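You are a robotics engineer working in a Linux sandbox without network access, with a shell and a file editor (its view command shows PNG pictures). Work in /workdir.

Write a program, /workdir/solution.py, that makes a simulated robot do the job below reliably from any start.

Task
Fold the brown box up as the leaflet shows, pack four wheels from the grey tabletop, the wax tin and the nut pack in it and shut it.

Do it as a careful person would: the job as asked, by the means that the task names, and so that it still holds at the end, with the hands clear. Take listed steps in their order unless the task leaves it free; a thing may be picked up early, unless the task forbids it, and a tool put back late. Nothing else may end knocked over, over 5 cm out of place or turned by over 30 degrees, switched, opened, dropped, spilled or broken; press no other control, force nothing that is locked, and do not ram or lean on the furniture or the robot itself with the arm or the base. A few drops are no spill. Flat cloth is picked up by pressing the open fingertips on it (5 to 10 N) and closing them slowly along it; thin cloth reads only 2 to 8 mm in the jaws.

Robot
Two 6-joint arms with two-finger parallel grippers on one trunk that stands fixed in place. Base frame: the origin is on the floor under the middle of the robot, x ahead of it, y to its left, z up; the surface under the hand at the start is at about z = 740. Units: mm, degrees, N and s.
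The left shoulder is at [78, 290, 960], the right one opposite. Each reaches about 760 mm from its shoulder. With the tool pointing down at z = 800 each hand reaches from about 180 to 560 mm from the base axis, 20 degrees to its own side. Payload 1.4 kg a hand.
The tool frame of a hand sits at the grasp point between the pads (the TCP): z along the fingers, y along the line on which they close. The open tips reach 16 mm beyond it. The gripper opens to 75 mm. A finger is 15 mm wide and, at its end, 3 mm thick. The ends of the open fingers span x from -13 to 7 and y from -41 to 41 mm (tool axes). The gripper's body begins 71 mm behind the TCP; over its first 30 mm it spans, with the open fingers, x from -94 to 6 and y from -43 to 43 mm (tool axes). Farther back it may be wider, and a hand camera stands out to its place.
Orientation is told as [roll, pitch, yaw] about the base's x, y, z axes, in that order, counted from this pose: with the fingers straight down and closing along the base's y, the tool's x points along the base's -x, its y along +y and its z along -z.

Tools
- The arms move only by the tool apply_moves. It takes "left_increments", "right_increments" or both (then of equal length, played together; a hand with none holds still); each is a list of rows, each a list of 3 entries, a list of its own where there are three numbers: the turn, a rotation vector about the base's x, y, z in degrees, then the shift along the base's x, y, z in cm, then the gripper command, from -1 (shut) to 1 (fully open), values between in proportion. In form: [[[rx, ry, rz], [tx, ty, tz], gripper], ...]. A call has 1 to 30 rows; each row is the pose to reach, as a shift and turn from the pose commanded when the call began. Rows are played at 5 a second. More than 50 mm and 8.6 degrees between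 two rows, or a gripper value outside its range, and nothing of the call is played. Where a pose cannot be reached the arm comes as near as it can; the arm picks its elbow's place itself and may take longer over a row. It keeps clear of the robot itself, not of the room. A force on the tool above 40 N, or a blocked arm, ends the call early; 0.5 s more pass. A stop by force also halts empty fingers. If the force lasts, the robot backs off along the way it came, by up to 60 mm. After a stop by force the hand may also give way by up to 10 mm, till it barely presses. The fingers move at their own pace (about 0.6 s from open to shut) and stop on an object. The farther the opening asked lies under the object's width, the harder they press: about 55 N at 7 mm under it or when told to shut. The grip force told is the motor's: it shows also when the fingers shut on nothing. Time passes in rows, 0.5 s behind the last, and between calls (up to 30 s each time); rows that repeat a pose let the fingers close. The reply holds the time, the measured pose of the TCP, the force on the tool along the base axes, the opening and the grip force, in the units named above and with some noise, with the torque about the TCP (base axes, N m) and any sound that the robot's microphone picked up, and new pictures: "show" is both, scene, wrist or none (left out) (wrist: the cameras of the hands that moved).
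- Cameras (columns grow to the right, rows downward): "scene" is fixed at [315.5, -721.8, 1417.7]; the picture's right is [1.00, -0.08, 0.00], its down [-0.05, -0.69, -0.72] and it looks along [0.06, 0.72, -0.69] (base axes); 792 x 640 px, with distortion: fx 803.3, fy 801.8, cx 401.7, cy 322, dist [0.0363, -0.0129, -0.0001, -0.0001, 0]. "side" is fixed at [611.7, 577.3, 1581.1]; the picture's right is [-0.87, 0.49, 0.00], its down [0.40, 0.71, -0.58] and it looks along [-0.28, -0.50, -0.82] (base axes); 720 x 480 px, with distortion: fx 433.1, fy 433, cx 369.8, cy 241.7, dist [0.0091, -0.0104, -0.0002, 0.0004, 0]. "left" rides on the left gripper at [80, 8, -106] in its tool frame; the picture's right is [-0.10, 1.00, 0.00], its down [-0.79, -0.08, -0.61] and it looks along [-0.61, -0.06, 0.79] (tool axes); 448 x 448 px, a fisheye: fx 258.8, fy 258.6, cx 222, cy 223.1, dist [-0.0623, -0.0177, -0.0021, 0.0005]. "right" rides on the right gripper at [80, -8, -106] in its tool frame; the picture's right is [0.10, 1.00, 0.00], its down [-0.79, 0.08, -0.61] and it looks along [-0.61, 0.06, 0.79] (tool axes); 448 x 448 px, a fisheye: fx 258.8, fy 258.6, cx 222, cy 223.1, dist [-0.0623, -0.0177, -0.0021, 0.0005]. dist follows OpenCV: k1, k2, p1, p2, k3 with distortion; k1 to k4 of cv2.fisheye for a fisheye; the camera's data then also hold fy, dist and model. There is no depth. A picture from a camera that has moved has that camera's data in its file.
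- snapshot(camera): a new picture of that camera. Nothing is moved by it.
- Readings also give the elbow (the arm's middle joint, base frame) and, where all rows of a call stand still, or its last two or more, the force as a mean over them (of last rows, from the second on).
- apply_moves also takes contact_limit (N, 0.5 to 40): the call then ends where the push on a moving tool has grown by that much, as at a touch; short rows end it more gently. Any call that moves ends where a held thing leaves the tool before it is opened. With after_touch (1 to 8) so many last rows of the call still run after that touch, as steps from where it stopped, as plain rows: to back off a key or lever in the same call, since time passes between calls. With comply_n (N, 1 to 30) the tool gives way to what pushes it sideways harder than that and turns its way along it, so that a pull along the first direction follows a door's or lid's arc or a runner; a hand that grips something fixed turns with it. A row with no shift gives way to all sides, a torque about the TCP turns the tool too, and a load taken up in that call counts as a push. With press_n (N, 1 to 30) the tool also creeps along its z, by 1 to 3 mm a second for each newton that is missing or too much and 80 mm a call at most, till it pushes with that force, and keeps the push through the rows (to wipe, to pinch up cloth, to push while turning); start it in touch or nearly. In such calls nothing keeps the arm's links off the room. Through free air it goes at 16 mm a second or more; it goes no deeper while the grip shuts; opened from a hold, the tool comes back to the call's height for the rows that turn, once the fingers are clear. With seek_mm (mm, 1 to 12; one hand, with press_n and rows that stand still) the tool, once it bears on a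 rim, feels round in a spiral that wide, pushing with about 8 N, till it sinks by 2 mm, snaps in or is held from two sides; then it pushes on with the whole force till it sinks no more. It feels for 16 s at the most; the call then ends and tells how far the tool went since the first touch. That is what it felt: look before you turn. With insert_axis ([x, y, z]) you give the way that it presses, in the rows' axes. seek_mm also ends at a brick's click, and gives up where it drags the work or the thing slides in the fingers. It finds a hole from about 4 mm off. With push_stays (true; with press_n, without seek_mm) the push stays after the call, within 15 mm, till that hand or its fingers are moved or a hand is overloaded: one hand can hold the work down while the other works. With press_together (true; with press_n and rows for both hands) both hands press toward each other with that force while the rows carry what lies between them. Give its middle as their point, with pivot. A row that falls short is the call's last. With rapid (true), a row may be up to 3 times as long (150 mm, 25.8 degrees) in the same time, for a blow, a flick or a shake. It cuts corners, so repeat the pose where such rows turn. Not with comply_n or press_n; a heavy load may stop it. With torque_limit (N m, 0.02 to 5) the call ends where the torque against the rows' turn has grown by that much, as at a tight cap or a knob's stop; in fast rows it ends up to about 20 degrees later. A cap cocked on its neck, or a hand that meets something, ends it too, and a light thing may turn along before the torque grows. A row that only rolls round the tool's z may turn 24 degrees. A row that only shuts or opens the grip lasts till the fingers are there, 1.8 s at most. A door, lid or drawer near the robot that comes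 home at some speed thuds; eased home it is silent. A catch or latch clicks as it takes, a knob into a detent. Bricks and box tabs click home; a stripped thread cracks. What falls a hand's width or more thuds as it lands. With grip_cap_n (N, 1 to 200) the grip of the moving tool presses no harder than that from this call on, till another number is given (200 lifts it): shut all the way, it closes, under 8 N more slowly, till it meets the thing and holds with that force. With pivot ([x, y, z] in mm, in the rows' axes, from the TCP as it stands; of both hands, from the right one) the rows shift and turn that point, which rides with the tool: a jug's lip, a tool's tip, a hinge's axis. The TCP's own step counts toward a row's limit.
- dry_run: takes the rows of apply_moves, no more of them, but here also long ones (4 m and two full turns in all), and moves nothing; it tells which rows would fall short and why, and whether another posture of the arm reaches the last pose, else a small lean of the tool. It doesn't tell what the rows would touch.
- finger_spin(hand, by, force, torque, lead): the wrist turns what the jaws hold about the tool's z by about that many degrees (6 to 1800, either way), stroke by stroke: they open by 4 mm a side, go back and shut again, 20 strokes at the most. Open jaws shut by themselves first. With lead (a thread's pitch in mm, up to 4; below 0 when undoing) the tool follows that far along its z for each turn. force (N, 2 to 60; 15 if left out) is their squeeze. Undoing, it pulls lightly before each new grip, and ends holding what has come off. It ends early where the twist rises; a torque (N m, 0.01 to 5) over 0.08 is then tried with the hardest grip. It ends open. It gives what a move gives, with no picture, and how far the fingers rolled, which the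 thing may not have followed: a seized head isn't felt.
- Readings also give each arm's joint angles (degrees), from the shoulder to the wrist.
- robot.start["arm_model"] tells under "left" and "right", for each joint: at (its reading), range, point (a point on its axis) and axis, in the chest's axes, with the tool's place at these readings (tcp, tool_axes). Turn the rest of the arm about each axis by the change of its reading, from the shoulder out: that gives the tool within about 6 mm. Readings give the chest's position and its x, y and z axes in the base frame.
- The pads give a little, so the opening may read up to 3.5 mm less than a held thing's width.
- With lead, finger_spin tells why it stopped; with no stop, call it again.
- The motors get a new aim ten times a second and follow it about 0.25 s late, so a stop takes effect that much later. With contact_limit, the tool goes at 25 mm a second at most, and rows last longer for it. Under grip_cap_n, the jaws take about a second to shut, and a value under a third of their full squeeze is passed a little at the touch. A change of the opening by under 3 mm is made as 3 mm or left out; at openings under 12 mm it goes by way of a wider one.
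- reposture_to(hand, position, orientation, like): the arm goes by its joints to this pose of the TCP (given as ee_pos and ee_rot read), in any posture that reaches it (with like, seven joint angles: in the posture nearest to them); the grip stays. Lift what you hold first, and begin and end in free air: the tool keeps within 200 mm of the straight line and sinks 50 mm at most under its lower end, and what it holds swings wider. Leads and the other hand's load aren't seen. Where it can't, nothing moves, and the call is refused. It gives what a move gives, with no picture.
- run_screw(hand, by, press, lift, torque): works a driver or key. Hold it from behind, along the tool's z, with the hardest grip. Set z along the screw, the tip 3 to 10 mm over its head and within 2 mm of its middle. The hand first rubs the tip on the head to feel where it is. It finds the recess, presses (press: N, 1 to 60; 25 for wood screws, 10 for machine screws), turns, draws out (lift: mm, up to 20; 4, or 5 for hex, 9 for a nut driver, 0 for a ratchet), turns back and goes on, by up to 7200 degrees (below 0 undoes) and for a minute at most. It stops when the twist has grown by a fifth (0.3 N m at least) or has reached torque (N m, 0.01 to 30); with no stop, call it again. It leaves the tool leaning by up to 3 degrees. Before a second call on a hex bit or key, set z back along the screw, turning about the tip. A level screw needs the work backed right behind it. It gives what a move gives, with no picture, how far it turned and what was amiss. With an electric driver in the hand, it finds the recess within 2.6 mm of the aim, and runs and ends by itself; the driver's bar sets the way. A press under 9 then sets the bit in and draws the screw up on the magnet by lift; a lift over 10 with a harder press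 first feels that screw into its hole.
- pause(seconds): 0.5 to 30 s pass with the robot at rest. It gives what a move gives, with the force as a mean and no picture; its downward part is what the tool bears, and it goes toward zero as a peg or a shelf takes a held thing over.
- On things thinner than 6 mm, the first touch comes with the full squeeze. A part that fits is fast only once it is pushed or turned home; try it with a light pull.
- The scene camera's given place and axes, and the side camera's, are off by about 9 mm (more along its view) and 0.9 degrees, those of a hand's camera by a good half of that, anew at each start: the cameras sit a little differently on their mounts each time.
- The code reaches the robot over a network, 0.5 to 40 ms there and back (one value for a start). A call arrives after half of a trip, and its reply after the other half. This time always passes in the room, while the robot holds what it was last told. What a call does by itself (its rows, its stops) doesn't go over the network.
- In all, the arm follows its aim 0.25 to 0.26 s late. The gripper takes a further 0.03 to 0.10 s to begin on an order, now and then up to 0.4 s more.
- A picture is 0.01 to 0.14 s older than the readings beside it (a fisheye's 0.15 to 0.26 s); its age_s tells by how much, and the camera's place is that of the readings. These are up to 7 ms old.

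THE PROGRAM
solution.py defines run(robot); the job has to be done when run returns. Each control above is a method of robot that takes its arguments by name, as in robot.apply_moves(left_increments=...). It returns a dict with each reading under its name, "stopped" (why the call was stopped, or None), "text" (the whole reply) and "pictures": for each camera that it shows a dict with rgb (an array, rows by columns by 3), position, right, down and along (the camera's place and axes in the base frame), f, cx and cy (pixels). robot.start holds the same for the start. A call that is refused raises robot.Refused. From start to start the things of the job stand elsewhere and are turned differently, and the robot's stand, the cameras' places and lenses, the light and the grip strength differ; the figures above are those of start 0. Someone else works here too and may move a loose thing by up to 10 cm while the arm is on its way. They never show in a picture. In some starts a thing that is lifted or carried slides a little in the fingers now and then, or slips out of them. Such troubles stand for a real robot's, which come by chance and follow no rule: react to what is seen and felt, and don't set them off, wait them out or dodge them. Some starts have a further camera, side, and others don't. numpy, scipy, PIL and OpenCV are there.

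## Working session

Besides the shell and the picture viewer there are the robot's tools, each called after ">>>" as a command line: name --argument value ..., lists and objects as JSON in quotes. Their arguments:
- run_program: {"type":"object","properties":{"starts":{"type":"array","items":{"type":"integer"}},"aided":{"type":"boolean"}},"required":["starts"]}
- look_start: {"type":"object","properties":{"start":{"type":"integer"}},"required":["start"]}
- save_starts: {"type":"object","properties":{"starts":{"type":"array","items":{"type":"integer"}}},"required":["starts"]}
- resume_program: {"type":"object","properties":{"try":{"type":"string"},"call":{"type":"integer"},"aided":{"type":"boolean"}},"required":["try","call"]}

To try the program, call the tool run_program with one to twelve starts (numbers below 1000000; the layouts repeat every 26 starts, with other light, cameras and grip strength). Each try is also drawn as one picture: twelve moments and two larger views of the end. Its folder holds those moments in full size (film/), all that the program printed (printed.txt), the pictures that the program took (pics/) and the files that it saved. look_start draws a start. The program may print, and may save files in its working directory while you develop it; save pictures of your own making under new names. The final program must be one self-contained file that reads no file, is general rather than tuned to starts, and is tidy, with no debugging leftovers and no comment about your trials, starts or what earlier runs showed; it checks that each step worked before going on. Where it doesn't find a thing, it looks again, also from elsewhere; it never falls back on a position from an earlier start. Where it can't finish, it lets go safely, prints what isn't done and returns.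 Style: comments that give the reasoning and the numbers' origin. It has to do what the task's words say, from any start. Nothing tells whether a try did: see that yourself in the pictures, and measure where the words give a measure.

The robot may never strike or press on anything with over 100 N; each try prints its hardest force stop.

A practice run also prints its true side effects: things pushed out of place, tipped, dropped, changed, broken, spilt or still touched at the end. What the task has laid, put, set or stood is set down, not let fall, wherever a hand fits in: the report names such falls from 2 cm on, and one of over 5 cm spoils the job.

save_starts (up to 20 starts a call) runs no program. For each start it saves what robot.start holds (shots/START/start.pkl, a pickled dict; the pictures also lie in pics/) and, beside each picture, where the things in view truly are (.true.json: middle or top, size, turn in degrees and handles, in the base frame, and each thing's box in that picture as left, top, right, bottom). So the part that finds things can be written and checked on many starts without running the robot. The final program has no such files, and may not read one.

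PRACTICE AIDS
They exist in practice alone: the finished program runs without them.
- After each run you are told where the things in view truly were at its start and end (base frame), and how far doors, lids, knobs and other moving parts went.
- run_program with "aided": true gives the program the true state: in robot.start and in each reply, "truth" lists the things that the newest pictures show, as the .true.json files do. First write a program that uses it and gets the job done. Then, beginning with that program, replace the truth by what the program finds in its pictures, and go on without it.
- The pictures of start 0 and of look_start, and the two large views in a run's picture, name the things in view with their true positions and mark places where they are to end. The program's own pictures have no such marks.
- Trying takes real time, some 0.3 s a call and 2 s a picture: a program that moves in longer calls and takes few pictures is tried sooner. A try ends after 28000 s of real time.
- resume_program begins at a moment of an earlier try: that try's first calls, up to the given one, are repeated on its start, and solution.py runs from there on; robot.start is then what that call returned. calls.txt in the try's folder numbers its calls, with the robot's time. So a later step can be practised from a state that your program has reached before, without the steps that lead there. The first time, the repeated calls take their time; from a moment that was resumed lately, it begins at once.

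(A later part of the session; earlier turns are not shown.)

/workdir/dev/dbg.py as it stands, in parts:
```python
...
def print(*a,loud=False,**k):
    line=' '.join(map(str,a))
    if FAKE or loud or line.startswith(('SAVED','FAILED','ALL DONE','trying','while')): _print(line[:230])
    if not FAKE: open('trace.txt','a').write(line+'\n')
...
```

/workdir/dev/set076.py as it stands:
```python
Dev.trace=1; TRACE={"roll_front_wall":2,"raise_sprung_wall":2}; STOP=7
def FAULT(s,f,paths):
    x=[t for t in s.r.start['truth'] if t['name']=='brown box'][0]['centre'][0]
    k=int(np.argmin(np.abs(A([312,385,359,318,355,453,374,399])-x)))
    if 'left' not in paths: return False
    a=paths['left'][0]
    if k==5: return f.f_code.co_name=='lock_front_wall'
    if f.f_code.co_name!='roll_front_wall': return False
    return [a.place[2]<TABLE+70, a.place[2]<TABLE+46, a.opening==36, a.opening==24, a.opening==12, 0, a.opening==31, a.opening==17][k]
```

>>> run_program --starts '[2002,3004,2011,2020,3009,3012,3013,3010]' --aided true

```text
start 2002: the program ran to its end; ended at 624 s after 300 calls; force stops 0; side effects: none; picture: runs/076_start2002/film.png
truly, at the start (base frame, mm): brown box middle [312.0, -48.0, 741.0], turned -90.0 degrees; wheel middle [309.0, 181.0, 754.0], turned -95.0 degrees; brown box inside top [314.0, -48.0, 743.0], turned -90.0 degrees; wheel middle [390.0, 189.0, 754.0], turned -74.0 degrees; wheel middle [267.0, 294.0, 754.0], turned -56.0 degrees; wheel middle [378.0, 306.0, 754.0], turned -37.0 degrees; wax tin middle [333.0, -263.0, 753.0], turned 174.0 degrees; nut pack middle [447.0, -338.0, 751.0], turned -146.0 degrees; brown box front wall middle [206.0, -47.0, 741.0], turned to -0.0 degrees (shut 90.0, open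 0.0); brown box left side middle [313.0, 88.0, 741.0], turned to 0.0 degrees (shut 90.0, open 0.0); brown box wall top middle [178.0, -47.0, 741.0], turned to -0.0 degrees (shut 90.0, open 0.0); brown box left front ear middle [205.0, 89.0, 741.0], turned to -0.0 degrees (shut 90.0, open 0.0); brown box inner wall middle [151.0, -47.0, 741.0], turned to -0.0 degrees (shut 90.0, open 0.0); brown box right side middle [312.0, -184.0, 741.0], turned to 0.0 degrees (shut 90.0, open 0.0); brown box right front ear middle [205.0, -183.0, 741.0], turned to -0.0 degrees (shut 90.0, open 0.0); brown box left back ear middle [418.0, 88.0, 741.0], turned to 0.0 degrees (shut 90.0, open 0.0)
truly, at the end (base frame, mm): brown box middle [436.0, -70.0, 742.0], turned -141.0 degrees; wheel middle [456.0, 239.0, 754.0], turned -63.0 degrees; brown box inside top [437.0, -72.0, 743.0], turned -141.0 degrees; wheel middle [317.0, 377.0, 754.0], turned -23.0 degrees; wheel middle [267.0, 294.0, 754.0], turned -56.0 degrees; wheel middle [378.0, 306.0, 754.0], turned -37.0 degrees; wax tin middle [342.0, -409.0, 753.0], turned 142.0 degrees; nut pack middle [439.0, -405.0, 751.0], turned -106.0 degrees; brown box right back ear middle [414.0, -223.0, 766.0], turned to -2.4 degrees (shut 90.0, open 0.0); brown box right lid wing middle [470.0, -313.0, 742.0], turned to 1.1 degrees (shut 90.0, open 0.0); brown box wall top middle [387.0, -9.0, 790.0], turned to 91.2 degrees (shut 90.0, open 0.0); brown box front wall middle [385.0, -7.0, 766.0], turned to 89.4 degrees (shut 90.0, open 0.0); brown box right side middle [349.0, -140.0, 766.0], turned to 89.4 degrees (shut 90.0, open 0.0); brown box inner wall middle [390.0, -12.0, 766.0], turned to 87.9 degrees (shut 90.0, open 0.0); brown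 box left side middle [524.0, -1.0, 766.0], turned to 89.4 degrees (shut 90.0, open 0.0); brown box back wall middle [503.0, -153.0, 741.0], turned to -0.0 degrees (shut 90.0, open 0.0)
truly, parts that move: brown box front wall turns from 90 (shut) to 0 (open) degrees: -0 at the start, -0 to 91.4 on the way, 89.4 at the end; brown box left side turns from 90 (shut) to 0 (open) degrees: 0 at the start, 0 to 137.7 on the way, 89.4 at the end; brown box wall top turns from 90 (shut) to 0 (open) degrees: -0 at the start, -0 to 91.2 on the way, 91.2 at the end; brown box left front ear turns from 90 (shut) to 0 (open) degrees: -0 at the start, -4.7 to 156.8 on the way, 89.6 at the end; brown box inner wall turns from 90 (shut) to 0 (open) degrees: -0 at the start, -0 to 111.7 on the way, 87.9 at the end; brown box right side turns from 90 (shut) to 0 (open) degrees: 0 at the start, 0 to 140.5 on the way, 89.4 at the end; brown box right front ear turns from 90 (shut) to 0 (open) degrees: -0 at the start, -9.4 to 157 on the way, 89.8 at the end; brown box left back ear turns from 90 (shut) to 0 (open) degrees: 0 at the start, -4.9 to 1.1 on the way, -0.9 at the end
trying again, since PROVOKED
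ALL DONE 624.0

start 3004: the program ran to its end; ended at 634 s after 314 calls; force stops 0; side effects: none; picture: runs/076_start3004/film.png
truly, at the start (base frame, mm): brown box middle [385.0, -47.0, 741.0], turned -87.0 degrees; wheel middle [429.0, 190.0, 754.0], turned -25.0 degrees; brown box inside top [387.0, -47.0, 743.0], turned -87.0 degrees; wheel middle [419.0, 325.0, 754.0], turned -67.0 degrees; wheel middle [323.0, 283.0, 754.0], turned -86.0 degrees; wheel middle [254.0, 176.0, 754.0], turned -104.0 degrees; wax tin middle [265.0, -263.0, 753.0], turned -103.0 degrees; nut pack middle [306.0, -368.0, 751.0], turned -23.0 degrees; brown box right front ear middle [285.0, -189.0, 741.0], turned to -0.0 degrees (shut 90.0, open 0.0); brown box front wall middle [279.0, -53.0, 741.0], turned to -0.0 degrees (shut 90.0, open 0.0); brown box wall top middle [251.0, -55.0, 741.0], turned to -0.0 degrees (shut 90.0, open 0.0); brown box left side middle [377.0, 89.0, 741.0], turned to 0.0 degrees (shut 90.0, open 0.0); brown box right side middle [393.0, -183.0, 741.0], turned to 0.0 degrees (shut 90.0, open 0.0); brown box inner wall middle [224.0, -56.0, 741.0], turned to -0.0 degrees (shut 90.0, open 0.0); brown box left front ear middle [270.0, 82.0, 741.0], turned to -0.0 degrees (shut 90.0, open 0.0); brown box left back ear middle [483.0, 94.0, 741.0], turned to 0.0 degrees (shut 90.0, open 0.0)
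truly, at the end (base frame, mm): brown box middle [422.0, -61.0, 742.0], turned -140.0 degrees; wheel middle [335.0, 387.0, 754.0], turned 10.0 degrees; brown box inside top [423.0, -62.0, 743.0], turned -140.0 degrees; wheel middle [398.0, 247.0, 754.0], turned -29.0 degrees; wheel middle [323.0, 283.0, 754.0], turned -86.0 degrees; wax tin middle [389.0, -403.0, 753.0], turned 171.0 degrees; nut pack middle [330.0, -483.0, 751.0], turned -125.0 degrees; wheel middle [419.0, 325.0, 754.0], turned -67.0 degrees; brown box right back ear middle [403.0, -214.0, 766.0], turned to -2.4 degrees (shut 90.0, open 0.0); brown box right lid wing middle [459.0, -303.0, 742.0], turned to 1.1 degrees (shut 90.0, open 0.0); brown box wall top middle [372.0, 0.0, 790.0], turned to 93.7 degrees (shut 90.0, open 0.0); brown box front wall middle [370.0, 2.0, 766.0], turned to 89.4 degrees (shut 90.0, open 0.0); brown box right side middle [336.0, -132.0, 766.0], turned to 89.7 degrees (shut 90.0, open 0.0); brown box inner wall middle [374.0, -3.0, 766.0], turned to 85.4 degrees (shut 90.0, open 0.0); brown box left side middle [508.0, 11.0, 766.0], turned to 89.7 degrees (shut 90.0, open 0.0); brown box back wall middle [490.0, -142.0, 742.0], turned to -0.0 degrees (shut 90.0, open 0.0)
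truly, parts that move: brown box right front ear turns from 90 (shut) to 0 (open) degrees: -0 at the start, -9.4 to 156 on the way, 89.7 at the end; brown box front wall turns from 90 (shut) to 0 (open) degrees: -0 at the start, -0 to 91.4 on the way, 89.4 at the end; brown box wall top turns from 90 (shut) to 0 (open) degrees: -0 at the start, -0 to 93.7 on the way, 93.7 at the end; brown box left side turns from 90 (shut) to 0 (open) degrees: 0 at the start, 0 to 138.2 on the way, 89.7 at the end; brown box right side turns from 90 (shut) to 0 (open) degrees: 0 at the start, 0 to 140.5 on the way, 89.7 at the end; brown box inner wall turns from 90 (shut) to 0 (open) degrees: -0 at the start, -0 to 110.7 on the way, 85.4 at the end; brown box left front ear turns from 90 (shut) to 0 (open) degrees: -0 at the start, -5.4 to 156.6 on the way, 89.7 at the end; brown box left back ear turns from 90 (shut) to 0 (open) degrees: 0 at the start, -5.6 to 1.2 on the way, -0.9 at the end
trying again, since PROVOKED
ALL DONE 634.0

start 2011: the program ran to its end; ended at 804 s after 435 calls; force stops 0; side effects: none; picture: runs/076_start2011/film.png
truly, at the start (base frame, mm): brown box middle [359.0, -108.0, 741.0], turned -114.0 degrees; wheel middle [587.0, 22.0, 754.0], turned -83.0 degrees; brown box inside top [361.0, -109.0, 743.0], turned -114.0 degrees; wheel middle [390.0, 258.0, 754.0], turned -83.0 degrees; wheel middle [395.0, 110.0, 754.0], turned -98.0 degrees; wheel middle [506.0, 192.0, 754.0], turned -45.0 degrees; wax tin middle [314.0, -350.0, 753.0], turned 40.0 degrees; nut pack middle [491.0, -391.0, 751.0], turned 65.0 degrees; brown box left front ear middle [317.0, 60.0, 741.0], turned to -0.0 degrees (shut 90.0, open 0.0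); brown box right side middle [303.0, -232.0, 741.0], turned to 0.0 degrees (shut 90.0, open 0.0); brown box right back ear middle [400.0, -276.0, 741.0], turned to 0.0 degrees (shut 90.0, open 0.0); brown box left side middle [415.0, 16.0, 741.0], turned to 0.0 degrees (shut 90.0, open 0.0); brown box back wall middle [456.0, -152.0, 741.0], turned to -0.0 degrees (shut 90.0, open 0.0); brown box right front ear middle [205.0, -188.0, 741.0], turned to -0.0 degrees (shut 90.0, open 0.0); brown box front wall middle [262.0, -65.0, 741.0], turned to -0.0 degrees (shut 90.0, open 0.0); brown box wall top middle [237.0, -53.0, 741.0], turned to -0.0 degrees (shut 90.0, open 0.0)
truly, at the end (base frame, mm): brown box middle [445.0, -62.0, 742.0], turned -139.0 degrees; wheel middle [292.0, 240.0, 754.0], turned -128.0 degrees; brown box inside top [446.0, -64.0, 743.0], turned -139.0 degrees; wheel middle [412.0, 363.0, 754.0], turned -46.0 degrees; wheel middle [310.0, 342.0, 754.0], turned -40.0 degrees; wheel middle [390.0, 258.0, 754.0], turned -83.0 degrees; wax tin middle [347.0, -402.0, 753.0], turned 58.0 degrees; nut pack middle [447.0, -401.0, 751.0], turned 76.0 degrees; brown box inner wall middle [371.0, 22.0, 811.0], turned to 20.1 degrees (shut 90.0, open 0.0); brown box wall top middle [371.0, 23.0, 784.0], turned to 21.5 degrees (shut 90.0, open 0.0); brown box right back ear middle [428.0, -217.0, 766.0], turned to 0.4 degrees (shut 90.0, open 0.0); brown box right lid wing middle [487.0, -304.0, 742.0], turned to 1.0 degrees (shut 90.0, open 0.0); brown box front wall middle [381.0, 11.0, 761.0], turned to 52.0 degrees (shut 90.0, open 0.0); brown box left front ear middle [459.0, 53.0, 770.0], turned to 90.8 degrees (shut 90.0, open 0.0); brown box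 right side middle [358.0, -137.0, 766.0], turned to 82.8 degrees (shut 90.0, open 0.0); brown box right front ear middle [330.0, -60.0, 770.0], turned to 92.3 degrees (shut 90.0, open 0.0)
truly, parts that move: brown box left front ear turns from 90 (shut) to 0 (open) degrees: -0 at the start, -5.6 to 156.8 on the way, 90.8 at the end; brown box right side turns from 90 (shut) to 0 (open) degrees: 0 at the start, 0 to 139.8 on the way, 82.8 at the end; brown box right back ear turns from 90 (shut) to 0 (open) degrees: 0 at the start, -9.6 to 50.1 on the way, 0.4 at the end; brown box left side turns from 90 (shut) to 0 (open) degrees: 0 at the start, 0 to 138.3 on the way, 81.5 at the end; brown box back wall turns from 90 (shut) to 0 (open) degrees: -0 at the start, -0.6 to 2.5 on the way, -0 at the end; brown box right front ear turns from 90 (shut) to 0 (open) degrees: -0 at the start, -7.9 to 158.3 on the way, 92.3 at the end; brown box front wall turns from 90 (shut) to 0 (open) degrees: -0 at the start, -0 to 91.4 on the way, 52 at the end; brown box wall top turns from 90 (shut) to 0 (open) degrees: -0 at the start, -0 to 70.2 on the way, 21.5 at the end
trying again, since PROVOKED
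trying again, since the left hand does not hold the front wall
trying again, since the left hand does not hold the front wall
trying again, since the left hand does not hold the front wall
FAILED fold and lock the front wall it did not work in 4 tries

start 2020: the program ran to its end; ended at 822 s after 432 calls; force stops 0; side effects: none; picture: runs/076_start2020/film.png
truly, at the start (base frame, mm): brown box middle [318.0, -8.0, 741.0], turned -89.0 degrees; wheel middle [461.0, 366.0, 754.0], turned -66.0 degrees; brown box inside top [320.0, -8.0, 743.0], turned -89.0 degrees; wheel middle [317.0, 309.0, 754.0], turned -54.0 degrees; wheel middle [265.0, 203.0, 754.0], turned -77.0 degrees; wheel middle [468.0, 241.0, 754.0], turned -55.0 degrees; wax tin middle [308.0, -276.0, 753.0], turned 166.0 degrees; nut pack middle [397.0, -317.0, 751.0], turned 1.0 degrees; brown box left side middle [315.0, 129.0, 741.0], turned to 0.0 degrees (shut 90.0, open 0.0); brown box front wall middle [212.0, -10.0, 741.0], turned to -0.0 degrees (shut 90.0, open 0.0); brown box left back ear middle [420.0, 131.0, 741.0], turned to 0.0 degrees (shut 90.0, open 0.0); brown box right side middle [321.0, -144.0, 741.0], turned to 0.0 degrees (shut 90.0, open 0.0); brown box right front ear middle [214.0, -146.0, 741.0], turned to -0.0 degrees (shut 90.0, open 0.0); brown box wall top middle [184.0, -11.0, 741.0], turned to -0.0 degrees (shut 90.0, open 0.0); brown box inner wall middle [156.0, -11.0, 741.0], turned to -0.0 degrees (shut 90.0, open 0.0); brown box left front ear middle [207.0, 126.0, 741.0], turned to -0.0 degrees (shut 90.0, open 0.0)
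truly, at the end (base frame, mm): brown box middle [431.0, -59.0, 741.0], turned -138.0 degrees; wheel middle [273.0, 411.0, 754.0], turned 47.0 degrees; brown box inside top [432.0, -60.0, 743.0], turned -138.0 degrees; wheel middle [317.0, 309.0, 754.0], turned -54.0 degrees; wheel middle [468.0, 241.0, 754.0], turned -55.0 degrees; wax tin middle [345.0, -473.0, 753.0], turned 91.0 degrees; nut pack middle [399.0, -391.0, 751.0], turned 73.0 degrees; wheel middle [461.0, 366.0, 754.0], turned -66.0 degrees; brown box right back ear middle [415.0, -214.0, 766.0], turned to -0.8 degrees (shut 90.0, open 0.0); brown box wall top middle [356.0, 24.0, 784.0], turned to 36.0 degrees (shut 90.0, open 0.0); brown box right lid wing middle [476.0, -300.0, 742.0], turned to 1.0 degrees (shut 90.0, open 0.0); brown box inner wall middle [372.0, 7.0, 795.0], turned to 73.5 degrees (shut 90.0, open 0.0); brown box left front ear middle [442.0, 58.0, 770.0], turned to 87.7 degrees (shut 90.0, open 0.0); brown box front wall middle [366.0, 13.0, 761.0], turned to 52.5 degrees (shut 90.0, open 0.0); brown box right side middle [345.0, -135.0, 766.0], turned to 82.9 degrees (shut 90.0, open 0.0); brown box right front ear middle [314.0, -56.0, 769.0], turned to 87.8 degrees (shut 90.0, open 0.0)
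truly, parts that move: brown box left side turns from 90 (shut) to 0 (open) degrees: 0 at the start, 0 to 138.3 on the way, 81.9 at the end; brown box front wall turns from 90 (shut) to 0 (open) degrees: -0 at the start, -0 to 91.4 on the way, 52.5 at the end; brown box left back ear turns from 90 (shut) to 0 (open) degrees: 0 at the start, -5.9 to 1 on the way, -0.8 at the end; brown box right side turns from 90 (shut) to 0 (open) degrees: 0 at the start, 0 to 140.1 on the way, 82.9 at the end; brown box right front ear turns from 90 (shut) to 0 (open) degrees: -0 at the start, -8.5 to 157.5 on the way, 87.8 at the end; brown box wall top turns from 90 (shut) to 0 (open) degrees: -0 at the start, -0 to 84.1 on the way, 36 at the end; brown box inner wall turns from 90 (shut) to 0 (open) degrees: -0 at the start, -0 to 122 on the way, 73.5 at the end; brown box left front ear turns from 90 (shut) to 0 (open) degrees: -0 at the start, -5.7 to 157.3 on the way, 87.7 at the end
trying again, since PROVOKED
trying again, since the left hand does not hold the front wall
trying again, since the left hand does not hold the front wall
FAILED fold and lock the front wall it did not work in 4 tries

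start 3009: the program ran to its end; ended at 594 s after 300 calls; force stops 0; side effects: none; picture: runs/076_start3009/film.png
truly, at the start (base frame, mm): brown box middle [355.0, 39.0, 741.0], turned -84.0 degrees; wheel middle [410.0, 240.0, 754.0], turned -90.0 degrees; brown box inside top [357.0, 40.0, 743.0], turned -84.0 degrees; wheel middle [515.0, 245.0, 754.0], turned -56.0 degrees; wheel middle [451.0, 399.0, 754.0], turned -44.0 degrees; wheel middle [323.0, 308.0, 754.0], turned -81.0 degrees; wax tin middle [368.0, -288.0, 753.0], turned 16.0 degrees; nut pack middle [428.0, -179.0, 751.0], turned 158.0 degrees; brown box front wall middle [249.0, 28.0, 741.0], turned to -0.0 degrees (shut 90.0, open 0.0); brown box right front ear middle [263.0, -108.0, 741.0], turned to -0.0 degrees (shut 90.0, open 0.0); brown box wall top middle [222.0, 25.0, 741.0], turned to -0.0 degrees (shut 90.0, open 0.0); brown box left side middle [340.0, 175.0, 741.0], turned to 0.0 degrees (shut 90.0, open 0.0); brown box inner wall middle [194.0, 22.0, 741.0], turned to -0.0 degrees (shut 90.0, open 0.0); brown box right side middle [370.0, -96.0, 741.0], turned to 0.0 degrees (shut 90.0, open 0.0); brown box left front ear middle [233.0, 163.0, 741.0], turned to -0.0 degrees (shut 90.0, open 0.0); brown box left back ear middle [445.0, 186.0, 741.0], turned to 0.0 degrees (shut 90.0, open 0.0)
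truly, at the end (base frame, mm): brown box middle [445.0, -69.0, 742.0], turned -141.0 degrees; wheel middle [410.0, 240.0, 754.0], turned -90.0 degrees; brown box inside top [446.0, -71.0, 743.0], turned -141.0 degrees; wheel middle [515.0, 245.0, 754.0], turned -56.0 degrees; wheel middle [451.0, 399.0, 754.0], turned -44.0 degrees; wheel middle [323.0, 308.0, 754.0], turned -81.0 degrees; wax tin middle [371.0, -408.0, 753.0], turned -4.0 degrees; nut pack middle [450.0, -463.0, 751.0], turned -114.0 degrees; brown box right back ear middle [424.0, -223.0, 766.0], turned to -2.4 degrees (shut 90.0, open 0.0); brown box right lid wing middle [480.0, -312.0, 742.0], turned to 1.1 degrees (shut 90.0, open 0.0); brown box wall top middle [396.0, -8.0, 791.0], turned to 88.9 degrees (shut 90.0, open 0.0); brown box front wall middle [394.0, -6.0, 766.0], turned to 89.4 degrees (shut 90.0, open 0.0); brown box right side middle [358.0, -140.0, 766.0], turned to 89.2 degrees (shut 90.0, open 0.0); brown box inner wall middle [398.0, -11.0, 767.0], turned to 90.2 degrees (shut 90.0, open 0.0); brown box left side middle [532.0, 1.0, 766.0], turned to 89.2 degrees (shut 90.0, open 0.0); brown box back wall middle [512.0, -152.0, 742.0], turned to -0.0 degrees (shut 90.0, open 0.0)
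truly, parts that move: brown box front wall turns from 90 (shut) to 0 (open) degrees: -0 at the start, -0 to 91.4 on the way, 89.4 at the end; brown box right front ear turns from 90 (shut) to 0 (open) degrees: -0 at the start, -9.5 to 157.9 on the way, 89.6 at the end; brown box wall top turns from 90 (shut) to 0 (open) degrees: -0 at the start, -0 to 90 on the way, 88.9 at the end; brown box left side turns from 90 (shut) to 0 (open) degrees: 0 at the start, 0 to 138.1 on the way, 89.2 at the end; brown box inner wall turns from 90 (shut) to 0 (open) degrees: -0 at the start, -0 to 110.1 on the way, 90.2 at the end; brown box right side turns from 90 (shut) to 0 (open) degrees: 0 at the start, 0 to 140.6 on the way, 89.2 at the end; brown box left front ear turns from 90 (shut) to 0 (open) degrees: -0 at the start, -5.4 to 156.1 on the way, 89.6 at the end; brown box left back ear turns from 90 (shut) to 0 (open) degrees: 0 at the start, -5.5 to 1.2 on the way, -0.9 at the end
trying again, since PROVOKED
ALL DONE 593.9

start 3012: the program ran to its end; ended at 798 s after 406 calls; force stops 0; side effects: none; picture: runs/076_start3012/film.png
truly, at the start (base frame, mm): brown box middle [453.0, -149.0, 741.0], turned -103.0 degrees; wheel middle [530.0, 73.0, 754.0], turned -78.0 degrees; brown box inside top [455.0, -150.0, 743.0], turned -103.0 degrees; wheel middle [442.0, 207.0, 754.0], turned -79.0 degrees; wheel middle [530.0, 217.0, 754.0], turned -47.0 degrees; wheel middle [358.0, 82.0, 754.0], turned -89.0 degrees; wax tin middle [348.0, -372.0, 753.0], turned -42.0 degrees; nut pack middle [426.0, -410.0, 751.0], turned 62.0 degrees; brown box right side middle [422.0, -282.0, 741.0], turned to 0.0 degrees (shut 90.0, open 0.0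); brown box right front ear middle [318.0, -258.0, 741.0], turned to -0.0 degrees (shut 90.0, open 0.0); brown box front wall middle [349.0, -125.0, 741.0], turned to -0.0 degrees (shut 90.0, open 0.0); brown box wall top middle [322.0, -119.0, 741.0], turned to -0.0 degrees (shut 90.0, open 0.0); brown box right back ear middle [526.0, -305.0, 741.0], turned to 0.0 degrees (shut 90.0, open 0.0); brown box inner wall middle [296.0, -113.0, 741.0], turned to -0.0 degrees (shut 90.0, open 0.0); brown box back wall middle [557.0, -173.0, 741.0], turned to -0.0 degrees (shut 90.0, open 0.0); brown box left side middle [484.0, -17.0, 741.0], turned to 0.0 degrees (shut 90.0, open 0.0)
truly, at the end (base frame, mm): brown box middle [445.0, -68.0, 742.0], turned -140.0 degrees; wheel middle [344.0, 238.0, 754.0], turned -62.0 degrees; brown box inside top [446.0, -69.0, 743.0], turned -140.0 degrees; wheel middle [445.0, 256.0, 754.0], turned -75.0 degrees; wheel middle [403.0, 338.0, 754.0], turned -21.0 degrees; wheel middle [303.0, 337.0, 754.0], turned -1.0 degrees; wax tin middle [351.0, -469.0, 753.0], turned -64.0 degrees; nut pack middle [426.0, -410.0, 751.0], turned 62.0 degrees; brown box right back ear middle [425.0, -221.0, 766.0], turned to -2.5 degrees (shut 90.0, open 0.0); brown box right lid wing middle [482.0, -310.0, 742.0], turned to 1.1 degrees (shut 90.0, open 0.0); brown box wall top middle [395.0, -7.0, 791.0], turned to 89.6 degrees (shut 90.0, open 0.0); brown box front wall middle [393.0, -5.0, 766.0], turned to 89.4 degrees (shut 90.0, open 0.0); brown box inner wall middle [397.0, -10.0, 767.0], turned to 89.6 degrees (shut 90.0, open 0.0); brown box right side middle [359.0, -139.0, 766.0], turned to 89.2 degrees (shut 90.0, open 0.0); brown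 box left side middle [531.0, 4.0, 766.0], turned to 89.2 degrees (shut 90.0, open 0.0); brown box back wall middle [513.0, -150.0, 742.0], turned to -0.0 degrees (shut 90.0, open 0.0)
truly, parts that move: brown box right side turns from 90 (shut) to 0 (open) degrees: 0 at the start, 0 to 141.7 on the way, 89.2 at the end; brown box right front ear turns from 90 (shut) to 0 (open) degrees: -0 at the start, -12 to 157.7 on the way, 89.9 at the end; brown box front wall turns from 90 (shut) to 0 (open) degrees: -0 at the start, -0 to 91.3 on the way, 89.4 at the end; brown box wall top turns from 90 (shut) to 0 (open) degrees: -0 at the start, -0 to 89.8 on the way, 89.6 at the end; brown box right back ear turns from 90 (shut) to 0 (open) degrees: 0 at the start, -14.3 to 50 on the way, -2.5 at the end; brown box inner wall turns from 90 (shut) to 0 (open) degrees: -0 at the start, -0 to 120.2 on the way, 89.6 at the end; brown box back wall turns from 90 (shut) to 0 (open) degrees: -0 at the start, -1 to 4.4 on the way, -0 at the end; brown box left side turns from 90 (shut) to 0 (open) degrees: 0 at the start, 0 to 137.8 on the way, 89.2 at the end
trying again, since PROVOKED
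trying again, since the left hand does not hold the front wall
ALL DONE 798.2

start 3013: the program ran to its end; ended at 629 s after 300 calls; force stops 0; side effects: none; picture: runs/076_start3013/film.png
truly, at the start (base frame, mm): brown box middle [374.0, 26.0, 741.0], turned -122.0 degrees; wheel middle [519.0, 330.0, 754.0], turned -25.0 degrees; brown box inside top [375.0, 25.0, 743.0], turned -122.0 degrees; wheel middle [426.0, 321.0, 754.0], turned -97.0 degrees; wheel middle [491.0, 233.0, 754.0], turned -74.0 degrees; wheel middle [410.0, 240.0, 754.0], turned -90.0 degrees; wax tin middle [595.0, -299.0, 753.0], turned -30.0 degrees; nut pack middle [447.0, -372.0, 751.0], turned 153.0 degrees; brown box left front ear middle [355.0, 199.0, 741.0], turned to -0.0 degrees (shut 90.0, open 0.0); brown box wall top middle [260.0, 98.0, 741.0], turned to -0.0 degrees (shut 90.0, open 0.0); brown box inner wall middle [237.0, 112.0, 741.0], turned to -0.0 degrees (shut 90.0, open 0.0); brown box left side middle [446.0, 141.0, 741.0], turned to 0.0 degrees (shut 90.0, open 0.0); brown box front wall middle [284.0, 83.0, 741.0], turned to -0.0 degrees (shut 90.0, open 0.0); brown box left back ear middle [536.0, 85.0, 741.0], turned to 0.0 degrees (shut 90.0, open 0.0); brown box right back ear middle [391.0, -145.0, 741.0], turned to 0.0 degrees (shut 90.0, open 0.0); brown box right lid wing middle [485.0, -193.0, 741.0], turned to 0.0 degrees (shut 90.0, open 0.0)
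truly, at the end (base frame, mm): brown box middle [446.0, -71.0, 742.0], turned -141.0 degrees; wheel middle [368.0, 398.0, 754.0], turned -17.0 degrees; brown box inside top [447.0, -73.0, 743.0], turned -141.0 degrees; wheel middle [426.0, 321.0, 754.0], turned -97.0 degrees; wheel middle [491.0, 233.0, 754.0], turned -74.0 degrees; wheel middle [410.0, 240.0, 754.0], turned -90.0 degrees; wax tin middle [449.0, -467.0, 753.0], turned -55.0 degrees; nut pack middle [367.0, -405.0, 751.0], turned -111.0 degrees; brown box right back ear middle [425.0, -224.0, 766.0], turned to 0.2 degrees (shut 90.0, open 0.0); brown box right lid wing middle [480.0, -314.0, 742.0], turned to 1.1 degrees (shut 90.0, open 0.0); brown box wall top middle [397.0, -10.0, 790.0], turned to 91.6 degrees (shut 90.0, open 0.0); brown box right side middle [359.0, -141.0, 766.0], turned to 89.4 degrees (shut 90.0, open 0.0); brown box front wall middle [395.0, -7.0, 766.0], turned to 89.4 degrees (shut 90.0, open 0.0); brown box inner wall middle [399.0, -13.0, 766.0], turned to 87.6 degrees (shut 90.0, open 0.0); brown box left side middle [533.0, -1.0, 766.0], turned to 89.4 degrees (shut 90.0, open 0.0); brown box back wall middle [513.0, -154.0, 742.0], turned to -0.0 degrees (shut 90.0, open 0.0)
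truly, parts that move: brown box left front ear turns from 90 (shut) to 0 (open) degrees: -0 at the start, -6.1 to 157.1 on the way, 89.6 at the end; brown box wall top turns from 90 (shut) to 0 (open) degrees: -0 at the start, -0 to 91.6 on the way, 91.6 at the end; brown box inner wall turns from 90 (shut) to 0 (open) degrees: -0 at the start, -0 to 109.4 on the way, 87.6 at the end; brown box left side turns from 90 (shut) to 0 (open) degrees: 0 at the start, 0 to 138.6 on the way, 89.4 at the end; brown box front wall turns from 90 (shut) to 0 (open) degrees: -0 at the start, -0 to 91.3 on the way, 89.4 at the end; brown box left back ear turns from 90 (shut) to 0 (open) degrees: 0 at the start, -6.2 to 1.1 on the way, -0.9 at the end; brown box right back ear turns from 90 (shut) to 0 (open) degrees: 0 at the start, -9.1 to 47.2 on the way, 0.2 at the end; brown box right lid wing turns from 90 (shut) to 0 (open) degrees: 0 at the start, 0 to 1.3 on the way, 1.1 at the end
trying again, since PROVOKED
ALL DONE 629.0

start 3010: the program ran to its end; ended at 689 s after 340 calls; force stops 0; side effects: none; picture: runs/076_start3010/film.png
truly, at the start (base frame, mm): brown box middle [399.0, -23.0, 741.0], turned -107.0 degrees; wheel middle [542.0, 283.0, 754.0], turned -27.0 degrees; brown box inside top [401.0, -23.0, 743.0], turned -107.0 degrees; wheel middle [550.0, 170.0, 754.0], turned -78.0 degrees; wheel middle [374.0, 299.0, 754.0], turned -40.0 degrees; wheel middle [442.0, 192.0, 754.0], turned -123.0 degrees; wax tin middle [620.0, -297.0, 753.0], turned -27.0 degrees; nut pack middle [481.0, -293.0, 751.0], turned 40.0 degrees; brown box left front ear middle [336.0, 139.0, 741.0], turned to -0.0 degrees (shut 90.0, open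 0.0); brown box left side middle [438.0, 108.0, 741.0], turned to 0.0 degrees (shut 90.0, open 0.0); brown box right front ear middle [257.0, -122.0, 741.0], turned to -0.0 degrees (shut 90.0, open 0.0); brown box front wall middle [297.0, 8.0, 741.0], turned to -0.0 degrees (shut 90.0, open 0.0); brown box wall top middle [271.0, 16.0, 741.0], turned to -0.0 degrees (shut 90.0, open 0.0); brown box inner wall middle [244.0, 24.0, 741.0], turned to -0.0 degrees (shut 90.0, open 0.0); brown box right side middle [360.0, -153.0, 741.0], turned to 0.0 degrees (shut 90.0, open 0.0); brown box left back ear middle [540.0, 77.0, 741.0], turned to 0.0 degrees (shut 90.0, open 0.0)
truly, at the end (base frame, mm): brown box middle [437.0, -57.0, 742.0], turned -138.0 degrees; wheel middle [454.0, 246.0, 754.0], turned -112.0 degrees; brown box inside top [438.0, -58.0, 743.0], turned -138.0 degrees; wheel middle [410.0, 385.0, 754.0], turned -76.0 degrees; wheel middle [292.0, 242.0, 754.0], turned -89.0 degrees; wheel middle [374.0, 299.0, 754.0], turned -40.0 degrees; wax tin middle [412.0, -472.0, 753.0], turned -58.0 degrees; nut pack middle [450.0, -392.0, 751.0], turned 74.0 degrees; brown box right back ear middle [423.0, -210.0, 766.0], turned to -1.2 degrees (shut 90.0, open 0.0); brown box right lid wing middle [483.0, -298.0, 742.0], turned to 0.7 degrees (shut 90.0, open 0.0); brown box wall top middle [385.0, 2.0, 790.0], turned to 90.7 degrees (shut 90.0, open 0.0); brown box front wall middle [383.0, 4.0, 766.0], turned to 89.4 degrees (shut 90.0, open 0.0); brown box right side middle [354.0, -131.0, 766.0], turned to 89.4 degrees (shut 90.0, open 0.0); brown box inner wall middle [388.0, -1.0, 766.0], turned to 88.4 degrees (shut 90.0, open 0.0); brown box left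 side middle [521.0, 17.0, 766.0], turned to 89.4 degrees (shut 90.0, open 0.0); brown box back wall middle [508.0, -136.0, 742.0], turned to -0.0 degrees (shut 90.0, open 0.0)
truly, parts that move: brown box left front ear turns from 90 (shut) to 0 (open) degrees: -0 at the start, -5.7 to 155.3 on the way, 89.6 at the end; brown box left side turns from 90 (shut) to 0 (open) degrees: 0 at the start, 0 to 138.3 on the way, 89.4 at the end; brown box right front ear turns from 90 (shut) to 0 (open) degrees: -0 at the start, -9 to 156.8 on the way, 89.6 at the end; brown box front wall turns from 90 (shut) to 0 (open) degrees: -0 at the start, -0 to 91.4 on the way, 89.4 at the end; brown box wall top turns from 90 (shut) to 0 (open) degrees: -0 at the start, -0 to 90.7 on the way, 90.7 at the end; brown box inner wall turns from 90 (shut) to 0 (open) degrees: -0 at the start, -0 to 110.2 on the way, 88.4 at the end; brown box right side turns from 90 (shut) to 0 (open) degrees: 0 at the start, 0 to 140.3 on the way, 89.4 at the end; brown box left back ear turns from 90 (shut) to 0 (open) degrees: 0 at the start, -5.8 to 1.2 on the way, -0.8 at the end
trying again, since a finger landed on something beside the wheel
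trying again, since PROVOKED
ALL DONE 688.6
```

```bash
cd /workdir; cat > dev/sp.py <<'EOF'
import sys,re
for run in sys.argv[1:]:
    txt=open(f'runs/{run}/trace.txt').read(); txt=txt[txt.index('fold and lock'):].split('right back ear in')[0]; print('##',run)
    txt=txt[txt.index('PROVOKED'):] if 'PROVOKED' in txt else txt
    out=[]
    for l in txt.split('\n'):
        m=re.match(r'\s+(\d+) (roll_front|raise_spru):(\d+) l (\S+) d (\S+) F (\S+) w(\d+)(.*)',l)
        if l.startswith('trying'): out.append((None,'RETRY '+l[20:70]+'\n')); continue
        if 'OBS' in l and ('T=' in l or 'I=' in l): out.append((None,' '.join(re.findall(r'[FTI]=\S+',l))+'\n')); continue
        if 'click' in l: out.append((None,'CLICK'))
        if not m: continue
        v=dict(re.findall(r'(\w+)=(-?\d+)\b',m[8])); d=m[5].split(','); F=m[6].split(','); p=m[4].split(',')
        key=m[4]+m[7] if int(m[7])<30 else m[4]
        s='[%s%s,%s d%s,%s w%s f%s: %s/%s/%s e%s]'%(m[2][1],p[0],p[2],d[0],d[2],m[7],F[2],v.get('F','?'),v.get('T','?'),v.get('I','?'),v.get('feL','?'))
        if out and out[-1][0]==key: out[-1]=(key,s)
        else: out.append((key,s))
    print(' '.join(o[1] for o in out))
EOF
python3 dev/sp.py 076_start2011 076_start2020 076_start3012
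```

```text
## 076_start2011
F=53/52 T=32/38 I=34/27
 T=32/38 I=35/27
 [a-138,116 d-2,-4 w62 f2: 52/38/27 e91] [a-103,80 d-1,-3 w62 f3: 52/38/27 e91] [a-83,80 d4,5 w50 f5: 44/44/27 e91] [a-70,79 d-3,-5 w53 f-2: 46/38/28 e91] [a-57,76 d-2,0 w56 f1: 58/38/27 e91] [a-45,71 d-5,-3 w56 f1: 62/38/27 e91] [o-43,67 d-2,-15 w56 f-2: 58/38/28 e91] [o-41,59 d0,-4 w53 f-1: 70/38/28 e91] [o-40,50 d-1,-0 w50 f0: 69/40/33 e91] [o-41,42 d-1,4 w48 f-0: 70/31/46 e91] [o-44,34 d2,3 w46 f-0: 78/20/62 e91] [o-83,24 d-18,-4 w44 f10: 58/35/77 e91] [o-83,19 d-16,1 w44 f10: 57/35/77 e90] [o-83,20 d-7,-0 w44 f3: 55/35/77 e88] [o-83,20 d-15,9 w14 f8: 66/25/21 e87] [o-83,20 d1,14 w3 f7: 88/2/3 e89] RETRY the left hand does not hold the front wall
 F=52/52 T=19/21 I=21/22
 [a-157,111 d-2,-2 w60 f2: 52/21/22 e89] [a-122,76 d-2,-2 w60 f3: 52/21/22 e89] [a-102,83 d4,3 w49 f1: 49/25/26 e89] [a-88,85 d-1,4 w49 f-1: 49/25/26 e89] [a-74,85 d-1,2 w54 f2: 52/25/26 e89] [a-60,83 d-1,4 w54 f3: 62/25/26 e89] [o-54,80 d8,9 w53 f10: 77/25/26 e89] [o-47,75 d15,14 w56 f14: 91/29/26 e93] [o-43,67 d12,17 w56 f20: 91/40/26 e95] [o-41,59 d8,19 w51 f24: 91/50/26 e98] [o-40,50 d5,20 w47 f25: 91/50/26 e98] [o-41,42 d4,23 w44 f25: 91/51/26 e98] [o-44,34 d6,23 w40 f23: 91/52/32 e98] [o-83,24 d7,29 w37 f25: 91/54/34 e98] [o-83,19 d4,29 w31 f30: 91/58/30 e98] [o-83,20 d8,34 w25 f17: 91/58/30 e98] [o-83,20 d8,35 w17 f16: 91/58/31 e99] [o-83,20 d9,37 w13 f17: 91/58/32 e100] [o-83,20 d7,37 w0 f14: 91/59/32 e100] RETRY the left hand does not hold the front wall
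 F=52/52 T=35/28 I=20/27
 T=33/28 I=22/27
 [a-146,115 d-1,-3 w61 f2: 52/28/27 e91] [a-111,80 d-0,-2 w61 f1: 52/28/27 e91] [a-90,83 d3,3 w50 f-0: 51/28/27 e91] [a-77,83 d-3,1 w53 f-1: 51/28/27 e91] [a-63,81 d-4,-2 w56 f2: 53/28/27 e91] [a-50,77 d-5,-2 w56 f4: 61/28/27 e91] [o-47,75 d-23,-31 w56 f-2: 41/28/27 e91] [o-43,67 d-2,-15 w56 f-2: 57/28/27 e91] [o-41,59 d-1,-5 w52 f0: 70/28/27 e91] [o-40,50 d3,1 w49 f-0: 78/25/25 e91] [o-41,42 d4,2 w43 f0: 80/21/22 e91] [o-44,34 d7,3 w37 f-0: 88/19/20 e91] [o-83,24 d6,-11 w36 f-0: 86/22/28 e91] [o-83,19 d8,-5 w34 f-0: 86/21/28 e91] [o-83,20 d12,-7 w33 f-0: 79/21/34 e91] [o-83,20 d-5,10 w13 f11: 71/20/17 e91] [o-83,20 d7,15 w2 f8: 88/2/? e91] RETRY the left hand does not hold the front wall
 F=51/52 T=19/22 I=21/20

## 076_start2020
F=52/52 T=52/48 I=32/37
 T=53/48 I=32/37
 [a-126,111 d-3,-4 w60 f2: 52/48/37 e89] [a-91,76 d-2,-1 w60 f3: 52/48/37 e89] [a-73,71 d13,16 w48 f8: 76/48/37 e89] [a-62,69 d-7,-16 w51 f4: 60/66/53 e93] [a-51,65 d-8,-12 w51 f5: 68/65/53 e111] [o-41,59 d-1,-6 w51 f1: 73/64/49 e108] [o-40,50 d0,-1 w48 f3: 79/62/51 e113] [o-41,42 d2,5 w46 f3: 82/51/63 e113] [o-44,34 d3,11 w42 f13: 86/31/84 e113] [o-83,24 d6,19 w39 f24: 90/19/96 e113] [o-83,19 d6,23 w36 f27: 91/16/101 e112] [o-83,20 d15,24 w30 f10: 91/8/110 e108] [o-83,20 d14,27 w27 f13: 91/6/114 e107] [o-83,20 d15,27 w26 f11: 91/4/116 e106] RETRY the left hand does not hold the front wall
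 F=52/52 T=42/32 I=56/66
 T=42/32 I=56/66
 [a-119,106 d-2,-3 w60 f4: 52/32/66 e86] [a-84,70 d-1,-4 w60 f2: 52/32/66 e86] [a-69,63 d6,5 w46 f-2: 64/32/67 e86] [a-58,60 d-1,1 w49 f0: 64/36/72 e90] [a-49,56 d-3,2 w49 f3: 72/36/72 e100] [a-40,49 d-1,4 w49 f2: 80/36/72 e111] [o-40,50 d-0,1 w50 f5: 82/36/72 e114] [o-41,42 d-2,3 w44 f11: 85/35/79 e?] [o-44,34 d1,9 w41 f18: 89/21/94 e?] [o-83,24 d4,18 w39 f23: 91/15/101 e?] [o-83,19 d3,23 w35 f27: 91/11/107 e?] [o-83,20 d9,23 w30 f12: 91/5/116 e?] [o-83,20 d11,23 w29 f9: 91/5/117 e?] [o-83,20 d10,25 w26 f12: 91/5/119 e?] [o-83,20 d11,26 w25 f10: 91/5/120 e?] RETRY the left hand does not hold the front wall
 F=51/52 T=44/29 I=56/70
 T=34/29 I=64/70
 [a-118,104 d-2,-5 w59 f2: 52/29/70 e86] [a-82,69 d-2,-3 w59 f3: 52/29/70 e86] [a-68,62 d4,5 w46 f0: 65/29/70 e86] [a-58,59 d0,2 w46 f1: 68/33/74 e88] [a-49,54 d-0,2 w46 f3: 77/33/74 e100] [a-40,48 d-1,2 w46 f3: 87/33/74 e112] [o-40,50 d-0,-3 w50 f2: 87/33/75 e113] [o-41,42 d1,-0 w45 f7: 91/33/80 e?] [o-44,34 d1,7 w40 f13: 91/24/92 e?] [o-83,24 d2,16 w39 f21: 91/23/94 e?] [o-83,19 d1,20 w34 f27: 91/13/109 e?] [o-83,20 d4,19 w29 f12: 91/7/119 e?] [o-83,20 d7,19 w27 f10: 91/8/120 e?] [o-83,20 d8,20 w24 f9: 91/9/122 e?] [o-83,20 d1,7 w11 f7: 90/56/119 e?] [o-83,20 d2,6 w8 f3: 91/58/122 e?] T=80/59 I=100/120
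 F=52/52 T=52/36 I=59/74

## 076_start3012
F=52/53 T=49/47 I=65/66
 T=43/47 I=69/65
 [a-111,96 d0,-1 w56 f4: 52/47/65 e87] [a-76,61 d-1,-2 w56 f3: 52/47/65 e87] [a-64,52 d5,4 w40 f1: 68/46/67 e99] [a-56,48 d4,3 w40 f2: 76/46/67 e109] [a-49,44 d2,4 w40 f1: 81/46/67 e116] [a-42,38 d1,5 w43 f7: 85/46/67 e116] [o-41,42 d0,1 w44 f7: 86/46/67 e116] [o-44,34 d2,6 w41 f9: 88/33/80 e116] [o-83,24 d5,12 w39 f20: 91/21/93 e115] [o-83,19 d6,16 w35 f25: 91/13/102 e112] [o-83,20 d13,19 w30 f8: 91/4/113 e109] [o-83,20 d12,20 w28 f9: 91/2/116 e108] [o-83,20 d13,22 w27 f8: 91/?/117 e107] RETRY the left hand does not hold the front wall
 F=53/52 T=39/29 I=58/68
 T=35/29 I=62/68
 [a-118,106 d-3,-2 w58 f2: 52/29/68 e87] [a-82,70 d-1,-2 w58 f2: 52/29/68 e87] [a-68,64 d6,5 w47 f-1: 65/29/69 e87] [a-58,60 d-0,1 w47 f3: 66/34/73 e89] [a-48,56 d-2,2 w47 f1: 73/34/73 e98] [o-40,50 d-0,-2 w47 f5: 84/34/74 e113] [o-41,42 d-0,-6 w42 f-1: 83/42/87 e89] [o-44,34 d3,4 w37 f-0: 90/43/91 e92] [o-83,24 d1,-11 w35 f1: 88/48/98 e89] [o-83,19 d2,-6 w31 f-0: 89/47/104 e89] [o-83,20 d1,-11 w23 f-0: 89/52/110 e90] [o-83,20 d-0,-10 w16 f-2: 90/56/115 e90] [o-83,20 d-1,-10 w12 f-1: 90/58/118 e90] [o-83,20 d0,-9 w8 f-3: 90/59/120 e90] T=80/60 I=100/120
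 CLICK F=89/89 T=81/90 I=100/90
```

```bash
cd /workdir; python3 dev/sp.py 076_start2002 076_start3004 076_start3013 076_start3010 076_start3009
```

```text
## 076_start2002
F=53/52 T=11/24 I=13/1
 T=11/24 I=14/1
 [a-164,108 d-1,-3 w49 f1: 51/24/? e91] [a-128,73 d-2,-3 w49 f1: 51/24/? e91] [a-110,81 d3,2 w43 f0: 64/25/? e91] [a-97,84 d-4,-0 w46 f1: 68/25/? e91] [a-83,86 d-1,0 w46 f1: 79/26/? e91] [a-69,85 d-0,1 w49 f3: 88/28/2 e91] [o-62,84 d3,-1 w54 f1: 91/35/5 e95] [o-54,80 d1,-2 w54 f4: 91/43/7 e97] [o-47,75 d-4,-2 w56 f6: 91/48/12 e98] [o-43,67 d-2,-6 w56 f2: 91/68/13 e98] [o-41,59 d3,4 w51 f4: 91/69/11 e98] [o-40,50 d2,6 w48 f7: 91/71/16 e98] [o-41,42 d-1,5 w44 f9: 91/78/21 e98] [o-44,34 d-0,2 w40 f9: 91/74/45 e95] [o-83,24 d-1,-4 w36 f9: 91/86/53 e93] [o-83,19 d-1,-3 w31 f6: 91/87/61 e92] [o-83,20 d-2,-4 w23 f3: 89/89/70 e90] [o-83,20 d1,-3 w19 f2: 90/80/85 e92] [o-83,20 d1,-3 w14 f2: 90/71/100 e91] [o-83,20 d-0,-4 w13 f3: 90/69/104 e91] [o-83,20 d0,-3 w8 f0: 90/68/112 e90] T=80/68 I=100/112
 CLICK F=89/89 T=81/91 I=100/88

## 076_start3004
F=51/52 T=29/39 I=17/6
 T=29/39 I=17/6
 [a-154,112 d-2,-3 w60 f2: 52/39/6 e91] [a-119,77 d-1,-3 w60 f3: 52/39/6 e91] [a-98,83 d2,-1 w50 f0: 60/43/7 e91] [a-84,85 d-4,-4 w50 f1: 67/43/7 e91] [a-70,84 d-3,-2 w53 f2: 77/44/7 e91] [a-56,81 d-3,-2 w53 f1: 86/46/7 e91] [o-54,80 d-2,-7 w56 f1: 85/57/10 e91] [o-47,75 d-6,-7 w56 f5: 84/65/12 e95] [o-43,67 d4,-4 w56 f0: 91/68/12 e102] [o-41,59 d5,5 w52 f5: 91/67/13 e100] [o-40,50 d2,2 w48 f6: 91/79/16 e100] [o-41,42 d0,5 w44 f9: 91/78/26 e99] [o-44,34 d1,3 w40 f8: 91/80/41 e94] [o-83,24 d0,-4 w35 f7: 90/88/56 e93] [o-83,19 d0,-2 w30 f6: 90/90/62 e92] [o-83,20 d-1,-4 w23 f4: 89/91/71 e90] [o-83,20 d1,-3 w18 f2: 90/77/90 e91] [o-83,20 d-1,-6 w11 f2: 90/70/108 e90] [o-83,20 d0,-5 w8 f0: 90/69/111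 e90] T=80/70 I=100/111
 CLICK F=89/89 T=81/94 I=100/85

## 076_start3013
F=53/52 T=40/44 I=32/27
 [a-133,116 d-2,-3 w63 f3: 52/44/27 e89] [a-97,80 d-1,-2 w63 f2: 52/44/27 e89] [a-78,78 d5,4 w51 f1: 58/50/30 e89] [a-66,76 d-1,1 w54 f1: 59/56/32 e89] [a-54,73 d-1,-0 w54 f2: 67/58/33 e89] [o-43,67 d0,-5 w54 f1: 75/61/38 e93] [o-41,59 d1,1 w51 f3: 82/60/36 e96] [o-40,50 d3,4 w48 f5: 89/58/37 e104] [o-41,42 d2,5 w44 f5: 90/64/41 e103] [o-44,34 d2,1 w39 f5: 90/74/49 e94] [o-83,24 d2,-8 w36 f1: 90/87/57 e92] [o-83,19 d1,-2 w29 f2: 90/89/63 e92] [o-83,20 d2,-3 w24 f4: 89/91/67 e90] [o-83,20 d4,-2 w18 f3: 90/81/84 e90] [o-83,20 d1,-5 w10 f2: 90/70/108 e90] [o-83,20 d2,-4 w8 f1: 90/71/109 e90] T=80/71 I=100/109
 CLICK F=88/89 T=81/92 I=100/88

## 076_start3010
F=52/52 T=46/51 I=47/41
 T=51/51 I=42/41
 [a-121,108 d-2,-3 w60 f2: 52/51/41 e89] [a-85,72 d-2,-2 w60 f1: 52/51/41 e89] [a-70,66 d6,6 w47 f0: 64/52/41 e89] [a-59,63 d0,2 w50 f2: 65/59/44 e89] [a-49,59 d1,3 w50 f3: 74/58/44 e99] [a-40,52 d1,2 w50 f3: 84/58/44 e112] [o-41,59 d2,-6 w50 f2: 83/58/47 e111] [o-40,50 d1,-3 w48 f5: 86/61/50 e113] [o-41,42 d2,-3 w44 f4: 86/67/56 e89] [o-44,34 d4,-5 w39 f1: 89/73/61 e92] [o-83,24 d3,-15 w35 f-1: 88/81/67 e89] [o-83,19 d4,-3 w30 f-3: 88/81/74 e90] [o-83,20 d1,-9 w24 f-0: 88/84/79 e90] [o-83,20 d2,-7 w16 f-1: 89/73/99 e90] [o-83,20 d1,-9 w11 f-1: 90/70/108 e90] [o-83,20 d1,-10 w10 f-1: 90/70/109 e90] [o-83,20 d2,-10 w8 f-2: 90/70/110 e90] T=80/70 I=100/110
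 CLICK F=88/89 T=81/91 I=100/88

## 076_start3009
F=52/52 T=51/51 I=44/44
 [a-120,107 d-2,-3 w59 f2: 52/51/44 e88] [a-84,71 d-1,-2 w59 f1: 52/51/44 e88] [a-69,65 d5,5 w47 f-0: 64/51/44 e88] [a-58,62 d0,3 w50 f3: 65/55/46 e88] [a-49,57 d0,2 w50 f2: 74/56/46 e97] [a-40,51 d-1,2 w50 f2: 83/56/46 e109] [o-41,59 d0,-5 w50 f-1: 81/56/50 e106] [o-40,50 d1,-0 w50 f3: 84/56/49 e109] [o-41,42 d2,3 w45 f3: 90/57/50 e114] [o-44,34 d1,0 w38 f3: 90/64/60 e94] [o-83,24 d-1,-16 w36 f-0: 88/76/70 e89] [o-83,19 d-1,-11 w30 f-3: 88/76/79 e89] [o-83,19 d-0,-6 w29 f-3: 88/76/79 e89] [o-83,20 d-2,-13 w25 f0: 88/81/81 e90] [o-83,20 d-3,-10 w15 f-2: 89/72/101 e90] [o-83,20 d-1,-10 w13 f-0: 90/70/105 e90] [o-83,20 d-3,-11 w12 f0: 90/70/106 e90] [o-83,20 d-2,-11 w9 f0: 90/70/110 e90] T=80/70 I=100/110
 CLICK F=89/89 T=81/89 I=100/90
```

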